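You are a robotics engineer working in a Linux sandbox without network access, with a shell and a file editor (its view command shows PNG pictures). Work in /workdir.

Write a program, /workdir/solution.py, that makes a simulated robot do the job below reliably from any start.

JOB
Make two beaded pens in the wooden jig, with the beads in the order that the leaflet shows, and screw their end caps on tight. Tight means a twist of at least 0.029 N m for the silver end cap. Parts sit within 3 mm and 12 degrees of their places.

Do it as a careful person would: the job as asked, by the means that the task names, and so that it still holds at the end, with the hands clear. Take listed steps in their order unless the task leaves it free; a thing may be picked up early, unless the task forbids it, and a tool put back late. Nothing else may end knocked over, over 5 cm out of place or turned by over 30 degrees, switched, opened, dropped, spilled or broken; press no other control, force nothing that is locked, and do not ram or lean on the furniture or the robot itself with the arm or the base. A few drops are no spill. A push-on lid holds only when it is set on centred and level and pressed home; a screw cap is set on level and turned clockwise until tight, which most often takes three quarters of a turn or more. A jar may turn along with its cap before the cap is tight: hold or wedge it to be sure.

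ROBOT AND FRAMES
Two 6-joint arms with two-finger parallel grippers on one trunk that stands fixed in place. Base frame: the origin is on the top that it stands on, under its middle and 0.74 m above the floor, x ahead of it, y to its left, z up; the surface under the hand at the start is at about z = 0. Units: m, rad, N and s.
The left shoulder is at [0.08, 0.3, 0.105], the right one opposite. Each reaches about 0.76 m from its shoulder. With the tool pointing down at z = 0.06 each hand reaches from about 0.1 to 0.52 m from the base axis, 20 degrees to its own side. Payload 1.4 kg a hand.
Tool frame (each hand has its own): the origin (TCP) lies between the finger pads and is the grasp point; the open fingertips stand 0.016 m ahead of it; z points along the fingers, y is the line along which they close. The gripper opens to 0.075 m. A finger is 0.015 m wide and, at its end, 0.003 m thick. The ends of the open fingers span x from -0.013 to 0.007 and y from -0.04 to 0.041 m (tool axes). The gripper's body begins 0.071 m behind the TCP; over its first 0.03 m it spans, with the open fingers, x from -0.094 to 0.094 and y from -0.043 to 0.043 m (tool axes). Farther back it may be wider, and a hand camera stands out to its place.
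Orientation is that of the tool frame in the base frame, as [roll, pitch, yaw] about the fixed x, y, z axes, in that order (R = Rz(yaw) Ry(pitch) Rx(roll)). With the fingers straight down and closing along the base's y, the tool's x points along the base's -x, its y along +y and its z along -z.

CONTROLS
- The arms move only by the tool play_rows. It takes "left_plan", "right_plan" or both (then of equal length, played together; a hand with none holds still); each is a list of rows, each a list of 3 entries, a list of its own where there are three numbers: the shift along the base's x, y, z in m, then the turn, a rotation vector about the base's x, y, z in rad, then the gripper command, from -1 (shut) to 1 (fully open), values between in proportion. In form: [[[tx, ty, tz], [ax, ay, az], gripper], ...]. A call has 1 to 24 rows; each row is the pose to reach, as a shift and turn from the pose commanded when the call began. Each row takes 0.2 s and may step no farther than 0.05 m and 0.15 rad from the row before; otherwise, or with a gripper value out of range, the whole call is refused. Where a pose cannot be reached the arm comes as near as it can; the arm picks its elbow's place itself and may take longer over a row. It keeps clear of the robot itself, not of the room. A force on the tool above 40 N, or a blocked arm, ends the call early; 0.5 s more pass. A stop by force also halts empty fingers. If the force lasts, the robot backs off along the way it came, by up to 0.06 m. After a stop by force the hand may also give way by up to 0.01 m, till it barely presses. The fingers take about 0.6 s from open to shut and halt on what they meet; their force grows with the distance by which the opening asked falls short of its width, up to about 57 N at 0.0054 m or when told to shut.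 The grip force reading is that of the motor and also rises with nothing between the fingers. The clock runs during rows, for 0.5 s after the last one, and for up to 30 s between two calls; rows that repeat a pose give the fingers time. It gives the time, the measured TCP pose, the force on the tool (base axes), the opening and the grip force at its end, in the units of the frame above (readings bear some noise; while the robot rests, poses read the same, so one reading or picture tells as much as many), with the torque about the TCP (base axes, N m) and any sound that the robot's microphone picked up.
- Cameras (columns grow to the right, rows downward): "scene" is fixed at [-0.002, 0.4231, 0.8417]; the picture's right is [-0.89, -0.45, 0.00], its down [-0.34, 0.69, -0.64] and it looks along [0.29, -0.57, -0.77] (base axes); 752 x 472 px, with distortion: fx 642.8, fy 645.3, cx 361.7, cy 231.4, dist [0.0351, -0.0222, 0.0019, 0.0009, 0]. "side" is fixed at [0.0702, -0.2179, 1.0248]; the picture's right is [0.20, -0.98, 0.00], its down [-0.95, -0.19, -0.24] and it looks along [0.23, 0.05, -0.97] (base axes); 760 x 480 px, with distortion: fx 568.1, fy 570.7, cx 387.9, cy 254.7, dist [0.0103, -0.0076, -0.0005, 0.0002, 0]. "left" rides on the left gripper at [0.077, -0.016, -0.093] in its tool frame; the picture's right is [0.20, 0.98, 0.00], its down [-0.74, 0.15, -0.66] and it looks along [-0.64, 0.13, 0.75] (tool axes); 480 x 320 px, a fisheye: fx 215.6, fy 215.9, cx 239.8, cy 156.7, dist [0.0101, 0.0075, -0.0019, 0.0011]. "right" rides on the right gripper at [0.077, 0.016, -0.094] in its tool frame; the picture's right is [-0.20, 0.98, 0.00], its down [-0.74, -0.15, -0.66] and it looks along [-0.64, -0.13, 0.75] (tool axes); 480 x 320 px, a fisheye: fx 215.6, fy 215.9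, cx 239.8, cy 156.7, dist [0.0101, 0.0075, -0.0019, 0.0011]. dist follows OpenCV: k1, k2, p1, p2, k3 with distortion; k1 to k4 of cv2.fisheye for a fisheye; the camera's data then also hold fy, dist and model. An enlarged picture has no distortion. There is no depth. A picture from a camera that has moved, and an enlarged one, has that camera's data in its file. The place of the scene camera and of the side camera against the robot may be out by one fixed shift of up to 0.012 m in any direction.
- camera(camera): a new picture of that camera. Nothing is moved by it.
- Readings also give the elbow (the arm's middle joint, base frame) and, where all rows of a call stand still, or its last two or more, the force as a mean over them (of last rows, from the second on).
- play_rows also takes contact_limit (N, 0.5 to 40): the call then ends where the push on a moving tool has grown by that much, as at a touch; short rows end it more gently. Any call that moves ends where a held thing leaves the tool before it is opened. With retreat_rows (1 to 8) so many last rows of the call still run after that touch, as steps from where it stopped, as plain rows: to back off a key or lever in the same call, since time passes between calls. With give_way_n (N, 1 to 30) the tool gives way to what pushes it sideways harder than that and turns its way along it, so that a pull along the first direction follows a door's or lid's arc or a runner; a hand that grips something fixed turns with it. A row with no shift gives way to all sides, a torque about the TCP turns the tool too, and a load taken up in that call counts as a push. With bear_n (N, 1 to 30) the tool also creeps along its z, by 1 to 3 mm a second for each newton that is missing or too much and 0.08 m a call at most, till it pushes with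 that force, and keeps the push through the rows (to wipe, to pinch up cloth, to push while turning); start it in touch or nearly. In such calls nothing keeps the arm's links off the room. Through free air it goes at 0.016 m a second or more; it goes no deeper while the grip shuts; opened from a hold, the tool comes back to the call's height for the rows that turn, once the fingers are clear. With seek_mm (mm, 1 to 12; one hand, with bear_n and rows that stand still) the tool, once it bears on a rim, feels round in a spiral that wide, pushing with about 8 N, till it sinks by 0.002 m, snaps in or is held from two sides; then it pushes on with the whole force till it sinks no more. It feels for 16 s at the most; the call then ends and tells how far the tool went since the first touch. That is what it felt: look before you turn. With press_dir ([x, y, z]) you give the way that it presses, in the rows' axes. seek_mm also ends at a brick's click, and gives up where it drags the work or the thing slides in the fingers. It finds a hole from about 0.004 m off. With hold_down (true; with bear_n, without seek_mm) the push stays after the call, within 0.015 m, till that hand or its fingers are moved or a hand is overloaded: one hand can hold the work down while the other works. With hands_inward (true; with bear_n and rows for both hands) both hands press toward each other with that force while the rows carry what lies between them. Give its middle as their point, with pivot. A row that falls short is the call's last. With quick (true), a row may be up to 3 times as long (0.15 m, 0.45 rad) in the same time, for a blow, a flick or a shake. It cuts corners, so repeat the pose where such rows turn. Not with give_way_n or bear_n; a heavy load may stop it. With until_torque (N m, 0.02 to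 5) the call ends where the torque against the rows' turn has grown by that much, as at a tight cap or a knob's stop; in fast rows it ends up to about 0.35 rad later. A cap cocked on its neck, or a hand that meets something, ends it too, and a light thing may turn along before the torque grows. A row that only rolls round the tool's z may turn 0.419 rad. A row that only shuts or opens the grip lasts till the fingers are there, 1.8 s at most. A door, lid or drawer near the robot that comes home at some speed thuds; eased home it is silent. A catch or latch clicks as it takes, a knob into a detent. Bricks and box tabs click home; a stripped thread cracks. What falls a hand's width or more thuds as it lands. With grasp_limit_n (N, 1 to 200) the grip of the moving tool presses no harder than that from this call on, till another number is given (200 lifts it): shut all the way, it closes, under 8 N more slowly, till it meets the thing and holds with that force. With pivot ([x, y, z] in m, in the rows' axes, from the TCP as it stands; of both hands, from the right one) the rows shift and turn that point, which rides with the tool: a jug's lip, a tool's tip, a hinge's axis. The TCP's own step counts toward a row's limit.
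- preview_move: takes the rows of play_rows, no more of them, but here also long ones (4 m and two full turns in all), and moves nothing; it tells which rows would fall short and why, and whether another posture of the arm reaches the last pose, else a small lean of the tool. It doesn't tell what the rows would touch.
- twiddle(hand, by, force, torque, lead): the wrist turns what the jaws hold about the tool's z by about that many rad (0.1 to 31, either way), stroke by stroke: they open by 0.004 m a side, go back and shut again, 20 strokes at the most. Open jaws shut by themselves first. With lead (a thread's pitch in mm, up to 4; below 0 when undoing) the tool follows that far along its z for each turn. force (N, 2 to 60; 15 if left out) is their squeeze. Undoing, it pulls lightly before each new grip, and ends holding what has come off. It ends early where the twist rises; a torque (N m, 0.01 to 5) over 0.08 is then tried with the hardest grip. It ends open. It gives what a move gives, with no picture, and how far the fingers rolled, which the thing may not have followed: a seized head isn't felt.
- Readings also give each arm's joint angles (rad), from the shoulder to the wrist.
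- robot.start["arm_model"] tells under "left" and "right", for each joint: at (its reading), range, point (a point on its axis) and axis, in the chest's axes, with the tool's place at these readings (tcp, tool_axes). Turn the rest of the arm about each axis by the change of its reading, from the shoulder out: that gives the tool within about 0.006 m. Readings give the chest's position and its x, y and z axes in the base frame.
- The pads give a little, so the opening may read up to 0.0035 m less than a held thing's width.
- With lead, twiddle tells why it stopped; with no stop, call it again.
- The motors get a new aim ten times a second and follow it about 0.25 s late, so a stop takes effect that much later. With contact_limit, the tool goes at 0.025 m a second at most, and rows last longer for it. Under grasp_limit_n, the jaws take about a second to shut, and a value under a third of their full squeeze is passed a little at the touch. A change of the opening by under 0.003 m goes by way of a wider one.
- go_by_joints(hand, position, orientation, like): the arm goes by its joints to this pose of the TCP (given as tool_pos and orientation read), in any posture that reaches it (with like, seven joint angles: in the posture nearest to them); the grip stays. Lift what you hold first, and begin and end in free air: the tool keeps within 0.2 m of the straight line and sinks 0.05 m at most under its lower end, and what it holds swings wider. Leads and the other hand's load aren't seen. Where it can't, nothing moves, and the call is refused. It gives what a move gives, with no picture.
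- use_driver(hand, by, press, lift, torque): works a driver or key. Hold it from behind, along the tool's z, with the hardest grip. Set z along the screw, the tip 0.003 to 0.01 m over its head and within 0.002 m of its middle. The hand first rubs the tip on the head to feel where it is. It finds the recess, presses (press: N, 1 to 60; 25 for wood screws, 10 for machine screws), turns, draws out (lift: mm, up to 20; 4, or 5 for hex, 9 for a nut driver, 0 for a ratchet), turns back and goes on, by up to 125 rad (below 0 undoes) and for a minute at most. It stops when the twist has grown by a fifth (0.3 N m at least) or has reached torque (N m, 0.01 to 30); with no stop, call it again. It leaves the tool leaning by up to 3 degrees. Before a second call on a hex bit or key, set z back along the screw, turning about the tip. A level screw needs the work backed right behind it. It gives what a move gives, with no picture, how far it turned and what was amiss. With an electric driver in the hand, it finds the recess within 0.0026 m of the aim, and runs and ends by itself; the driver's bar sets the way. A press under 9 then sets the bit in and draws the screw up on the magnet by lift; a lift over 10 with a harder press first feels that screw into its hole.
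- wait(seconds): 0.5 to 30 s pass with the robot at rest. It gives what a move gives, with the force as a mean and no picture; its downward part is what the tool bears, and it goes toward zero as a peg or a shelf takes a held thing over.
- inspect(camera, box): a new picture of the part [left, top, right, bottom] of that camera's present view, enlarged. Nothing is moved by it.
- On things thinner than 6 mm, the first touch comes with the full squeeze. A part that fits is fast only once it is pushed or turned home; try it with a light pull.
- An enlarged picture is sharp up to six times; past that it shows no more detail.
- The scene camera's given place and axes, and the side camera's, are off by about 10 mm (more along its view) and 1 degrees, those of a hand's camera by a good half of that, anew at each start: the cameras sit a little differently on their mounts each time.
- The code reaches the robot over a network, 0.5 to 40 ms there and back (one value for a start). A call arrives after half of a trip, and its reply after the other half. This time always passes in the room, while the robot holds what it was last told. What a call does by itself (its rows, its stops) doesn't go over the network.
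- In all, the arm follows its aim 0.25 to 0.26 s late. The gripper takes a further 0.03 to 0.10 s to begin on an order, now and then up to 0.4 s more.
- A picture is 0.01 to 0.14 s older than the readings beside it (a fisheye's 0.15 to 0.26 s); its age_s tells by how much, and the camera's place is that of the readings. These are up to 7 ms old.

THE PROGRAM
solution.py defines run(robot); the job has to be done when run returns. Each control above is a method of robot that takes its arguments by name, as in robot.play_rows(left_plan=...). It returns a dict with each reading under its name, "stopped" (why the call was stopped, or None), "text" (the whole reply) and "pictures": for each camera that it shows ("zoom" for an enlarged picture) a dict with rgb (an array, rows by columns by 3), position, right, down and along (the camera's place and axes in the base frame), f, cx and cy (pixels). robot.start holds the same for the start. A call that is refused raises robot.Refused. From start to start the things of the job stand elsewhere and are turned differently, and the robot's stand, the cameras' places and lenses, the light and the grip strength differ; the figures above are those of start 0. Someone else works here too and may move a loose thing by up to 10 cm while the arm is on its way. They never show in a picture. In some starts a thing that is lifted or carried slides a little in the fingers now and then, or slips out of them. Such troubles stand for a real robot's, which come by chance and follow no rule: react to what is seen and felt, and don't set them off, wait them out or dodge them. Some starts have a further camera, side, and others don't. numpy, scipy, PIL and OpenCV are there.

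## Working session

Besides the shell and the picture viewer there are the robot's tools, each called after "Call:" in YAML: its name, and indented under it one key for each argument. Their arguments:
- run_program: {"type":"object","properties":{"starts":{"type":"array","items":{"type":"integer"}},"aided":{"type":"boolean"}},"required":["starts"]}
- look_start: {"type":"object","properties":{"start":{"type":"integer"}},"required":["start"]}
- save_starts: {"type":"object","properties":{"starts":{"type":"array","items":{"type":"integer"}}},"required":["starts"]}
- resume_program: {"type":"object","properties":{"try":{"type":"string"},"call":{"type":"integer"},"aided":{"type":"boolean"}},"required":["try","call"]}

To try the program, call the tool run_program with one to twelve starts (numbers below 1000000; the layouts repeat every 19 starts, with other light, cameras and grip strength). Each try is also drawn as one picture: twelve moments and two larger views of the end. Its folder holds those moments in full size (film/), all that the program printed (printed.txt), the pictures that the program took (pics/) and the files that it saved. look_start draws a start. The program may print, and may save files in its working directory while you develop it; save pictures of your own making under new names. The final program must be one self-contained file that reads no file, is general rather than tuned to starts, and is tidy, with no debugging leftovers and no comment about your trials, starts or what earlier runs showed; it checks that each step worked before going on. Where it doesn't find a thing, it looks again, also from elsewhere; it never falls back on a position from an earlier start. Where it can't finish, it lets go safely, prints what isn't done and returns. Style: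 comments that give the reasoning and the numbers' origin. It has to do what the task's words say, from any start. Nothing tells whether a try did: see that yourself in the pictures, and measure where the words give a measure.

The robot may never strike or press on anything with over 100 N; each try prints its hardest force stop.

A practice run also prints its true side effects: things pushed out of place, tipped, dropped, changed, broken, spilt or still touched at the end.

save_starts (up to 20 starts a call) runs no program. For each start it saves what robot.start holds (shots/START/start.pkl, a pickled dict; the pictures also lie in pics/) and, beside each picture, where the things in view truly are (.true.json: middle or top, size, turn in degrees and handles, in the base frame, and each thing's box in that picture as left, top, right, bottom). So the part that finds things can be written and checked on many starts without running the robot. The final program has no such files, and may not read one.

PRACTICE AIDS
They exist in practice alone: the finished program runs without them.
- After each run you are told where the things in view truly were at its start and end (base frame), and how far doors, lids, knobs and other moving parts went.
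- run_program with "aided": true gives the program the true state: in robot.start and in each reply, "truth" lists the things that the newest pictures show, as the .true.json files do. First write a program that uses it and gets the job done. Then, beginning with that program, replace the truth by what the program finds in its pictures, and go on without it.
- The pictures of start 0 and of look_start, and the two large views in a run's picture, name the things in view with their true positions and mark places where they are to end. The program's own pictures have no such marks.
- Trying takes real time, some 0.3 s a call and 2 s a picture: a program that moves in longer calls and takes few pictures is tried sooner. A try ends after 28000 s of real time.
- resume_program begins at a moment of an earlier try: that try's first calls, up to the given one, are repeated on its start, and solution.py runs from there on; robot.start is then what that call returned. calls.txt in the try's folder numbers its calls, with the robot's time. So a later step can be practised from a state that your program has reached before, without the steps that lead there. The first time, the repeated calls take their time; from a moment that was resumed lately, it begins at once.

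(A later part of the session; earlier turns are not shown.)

View /workdir/tmp/m.png

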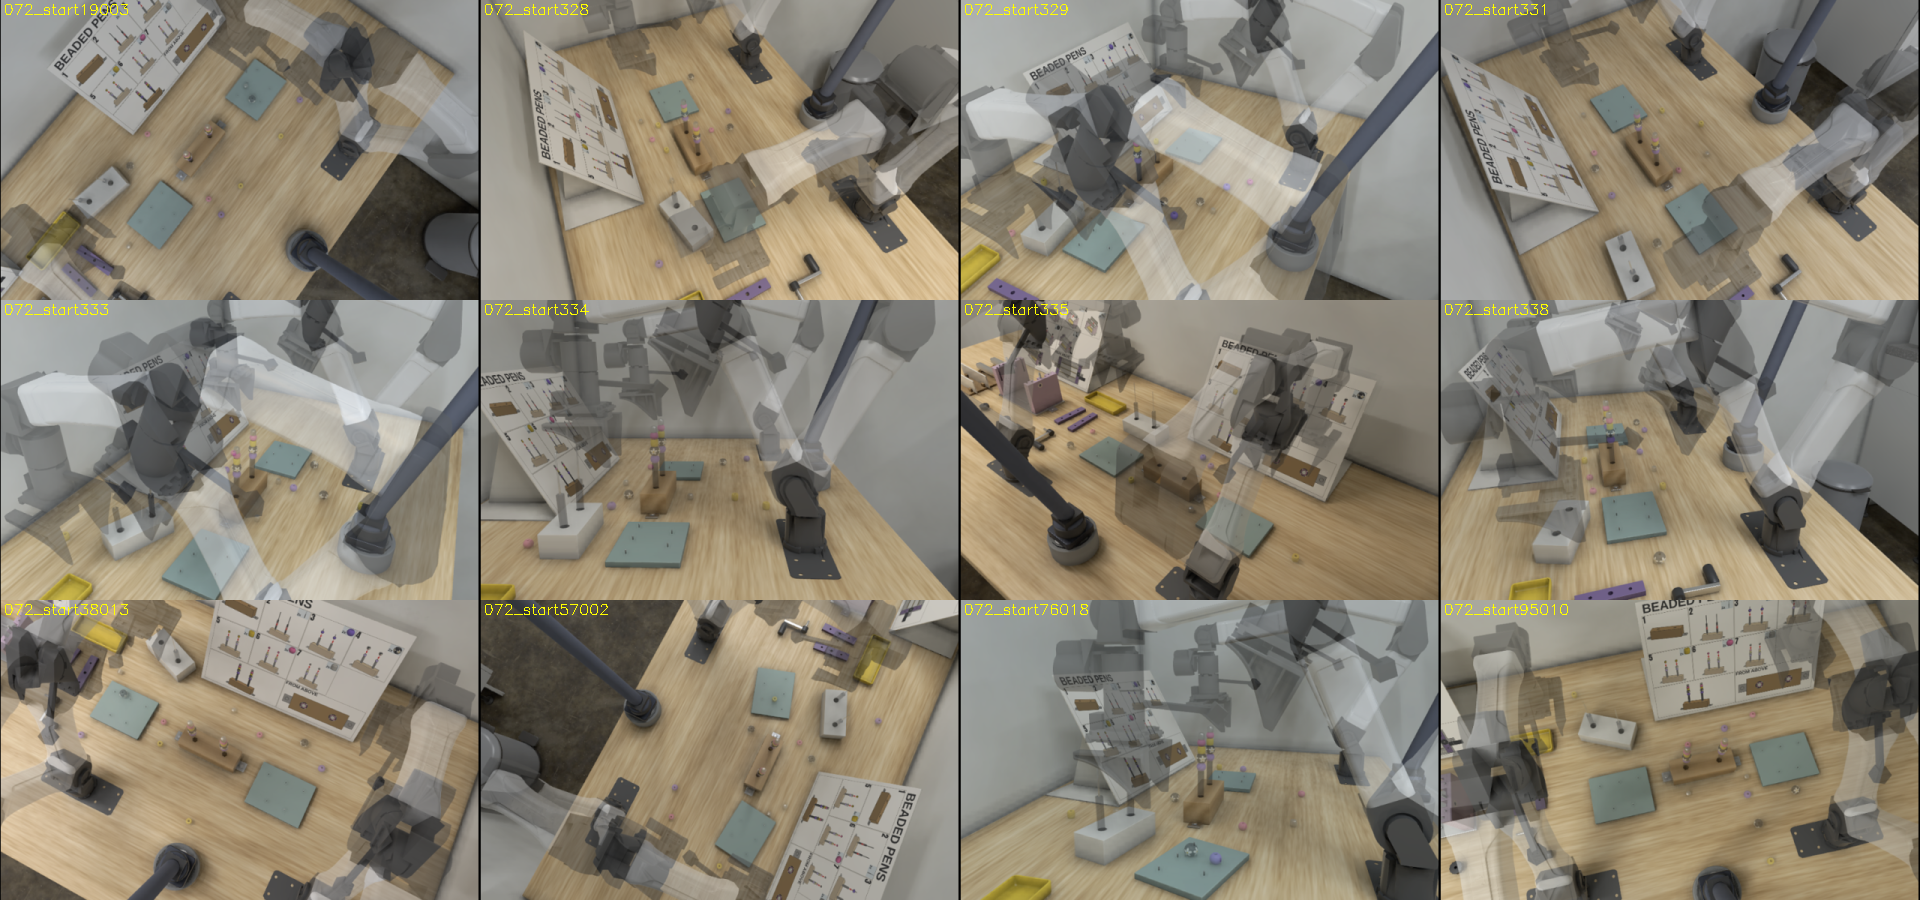

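```bash
cd /workdir; grep -n -i -E "\b(starts?|trial|earlier|practice|truth|layout|todo)\b" solution.py; echo ---; grep -n -E "print\(|imwrite|imread|np\.(load|save)|with open|import " solution.py; echo ---; mkdir -p /tmp/chk && cp solution.py /tmp/chk/ && cd /tmp/chk && python3 -c "import solution; print('imports alone:', callable(solution.run))"; cmp /workdir/solution.py /workdir/runs/072_start328/solution.py && cmp /workdir/solution.py /workdir/runs/071_start323/solution.py && echo "identical to the tested file"
```

```text
88:    def __init__(self, start, side):
89:        model = start["arm_model"][side]
90:        chest, axes = np.array(start["chest position"]), np.array(start["chest axes"])
266:        start = rig.robot.start
267:        self.chain = Chain(start, side)
269:        self.note(start)
272:        picture = start["pictures"][side]
398:        start, swing = p + R @ point, np.zeros(3) if attitude is None else turn_of(attitude @ R.T)
399:        count = int(max(norm(goal - start) / pace, norm(swing) / 0.1)) + 1
402:        return self.follow(self.postures(start + share * (goal - start) - axes @ point, axes, self.q)[0], **options)
792:    start = view.grid[np.unravel_index(np.argmax(score * (norm(view.grid - corner) < reach)), score.shape)]
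793:    outline = trace(cover + start, step=1.5)
794:    return view.edges.fit(outline[norm(outline[:, :2] - start) < 40], start, 5, swing=0.1, dark=True)
797:def robust_fit(misses, start, centre, spread, slack, rounds):
799:    x = start.copy()
1550:            earlier, marks = marks, [part for kind in sightings for part in gather(kind, sightings[kind], radius)[:2]]
1554:                height = min(earlier, key=lambda old: norm(old.centre - part.centre)).centre[2]
---
12:import copy
13:import itertools
14:from collections import Counter, namedtuple
15:from functools import cached_property
17:import cv2
18:import numpy as np
19:from scipy import ndimage
20:from scipy.sparse.csgraph import shortest_path
21:from scipy.spatial import cKDTree
22:from scipy.spatial.transform import Rotation
2431:            print(f"Trouble: {trouble}")
2444:        print("Not done: " + "; ".join(self.undone()) if self.undone() else "Both pens are made.")
---
imports alone: True
identical to the tested file
```

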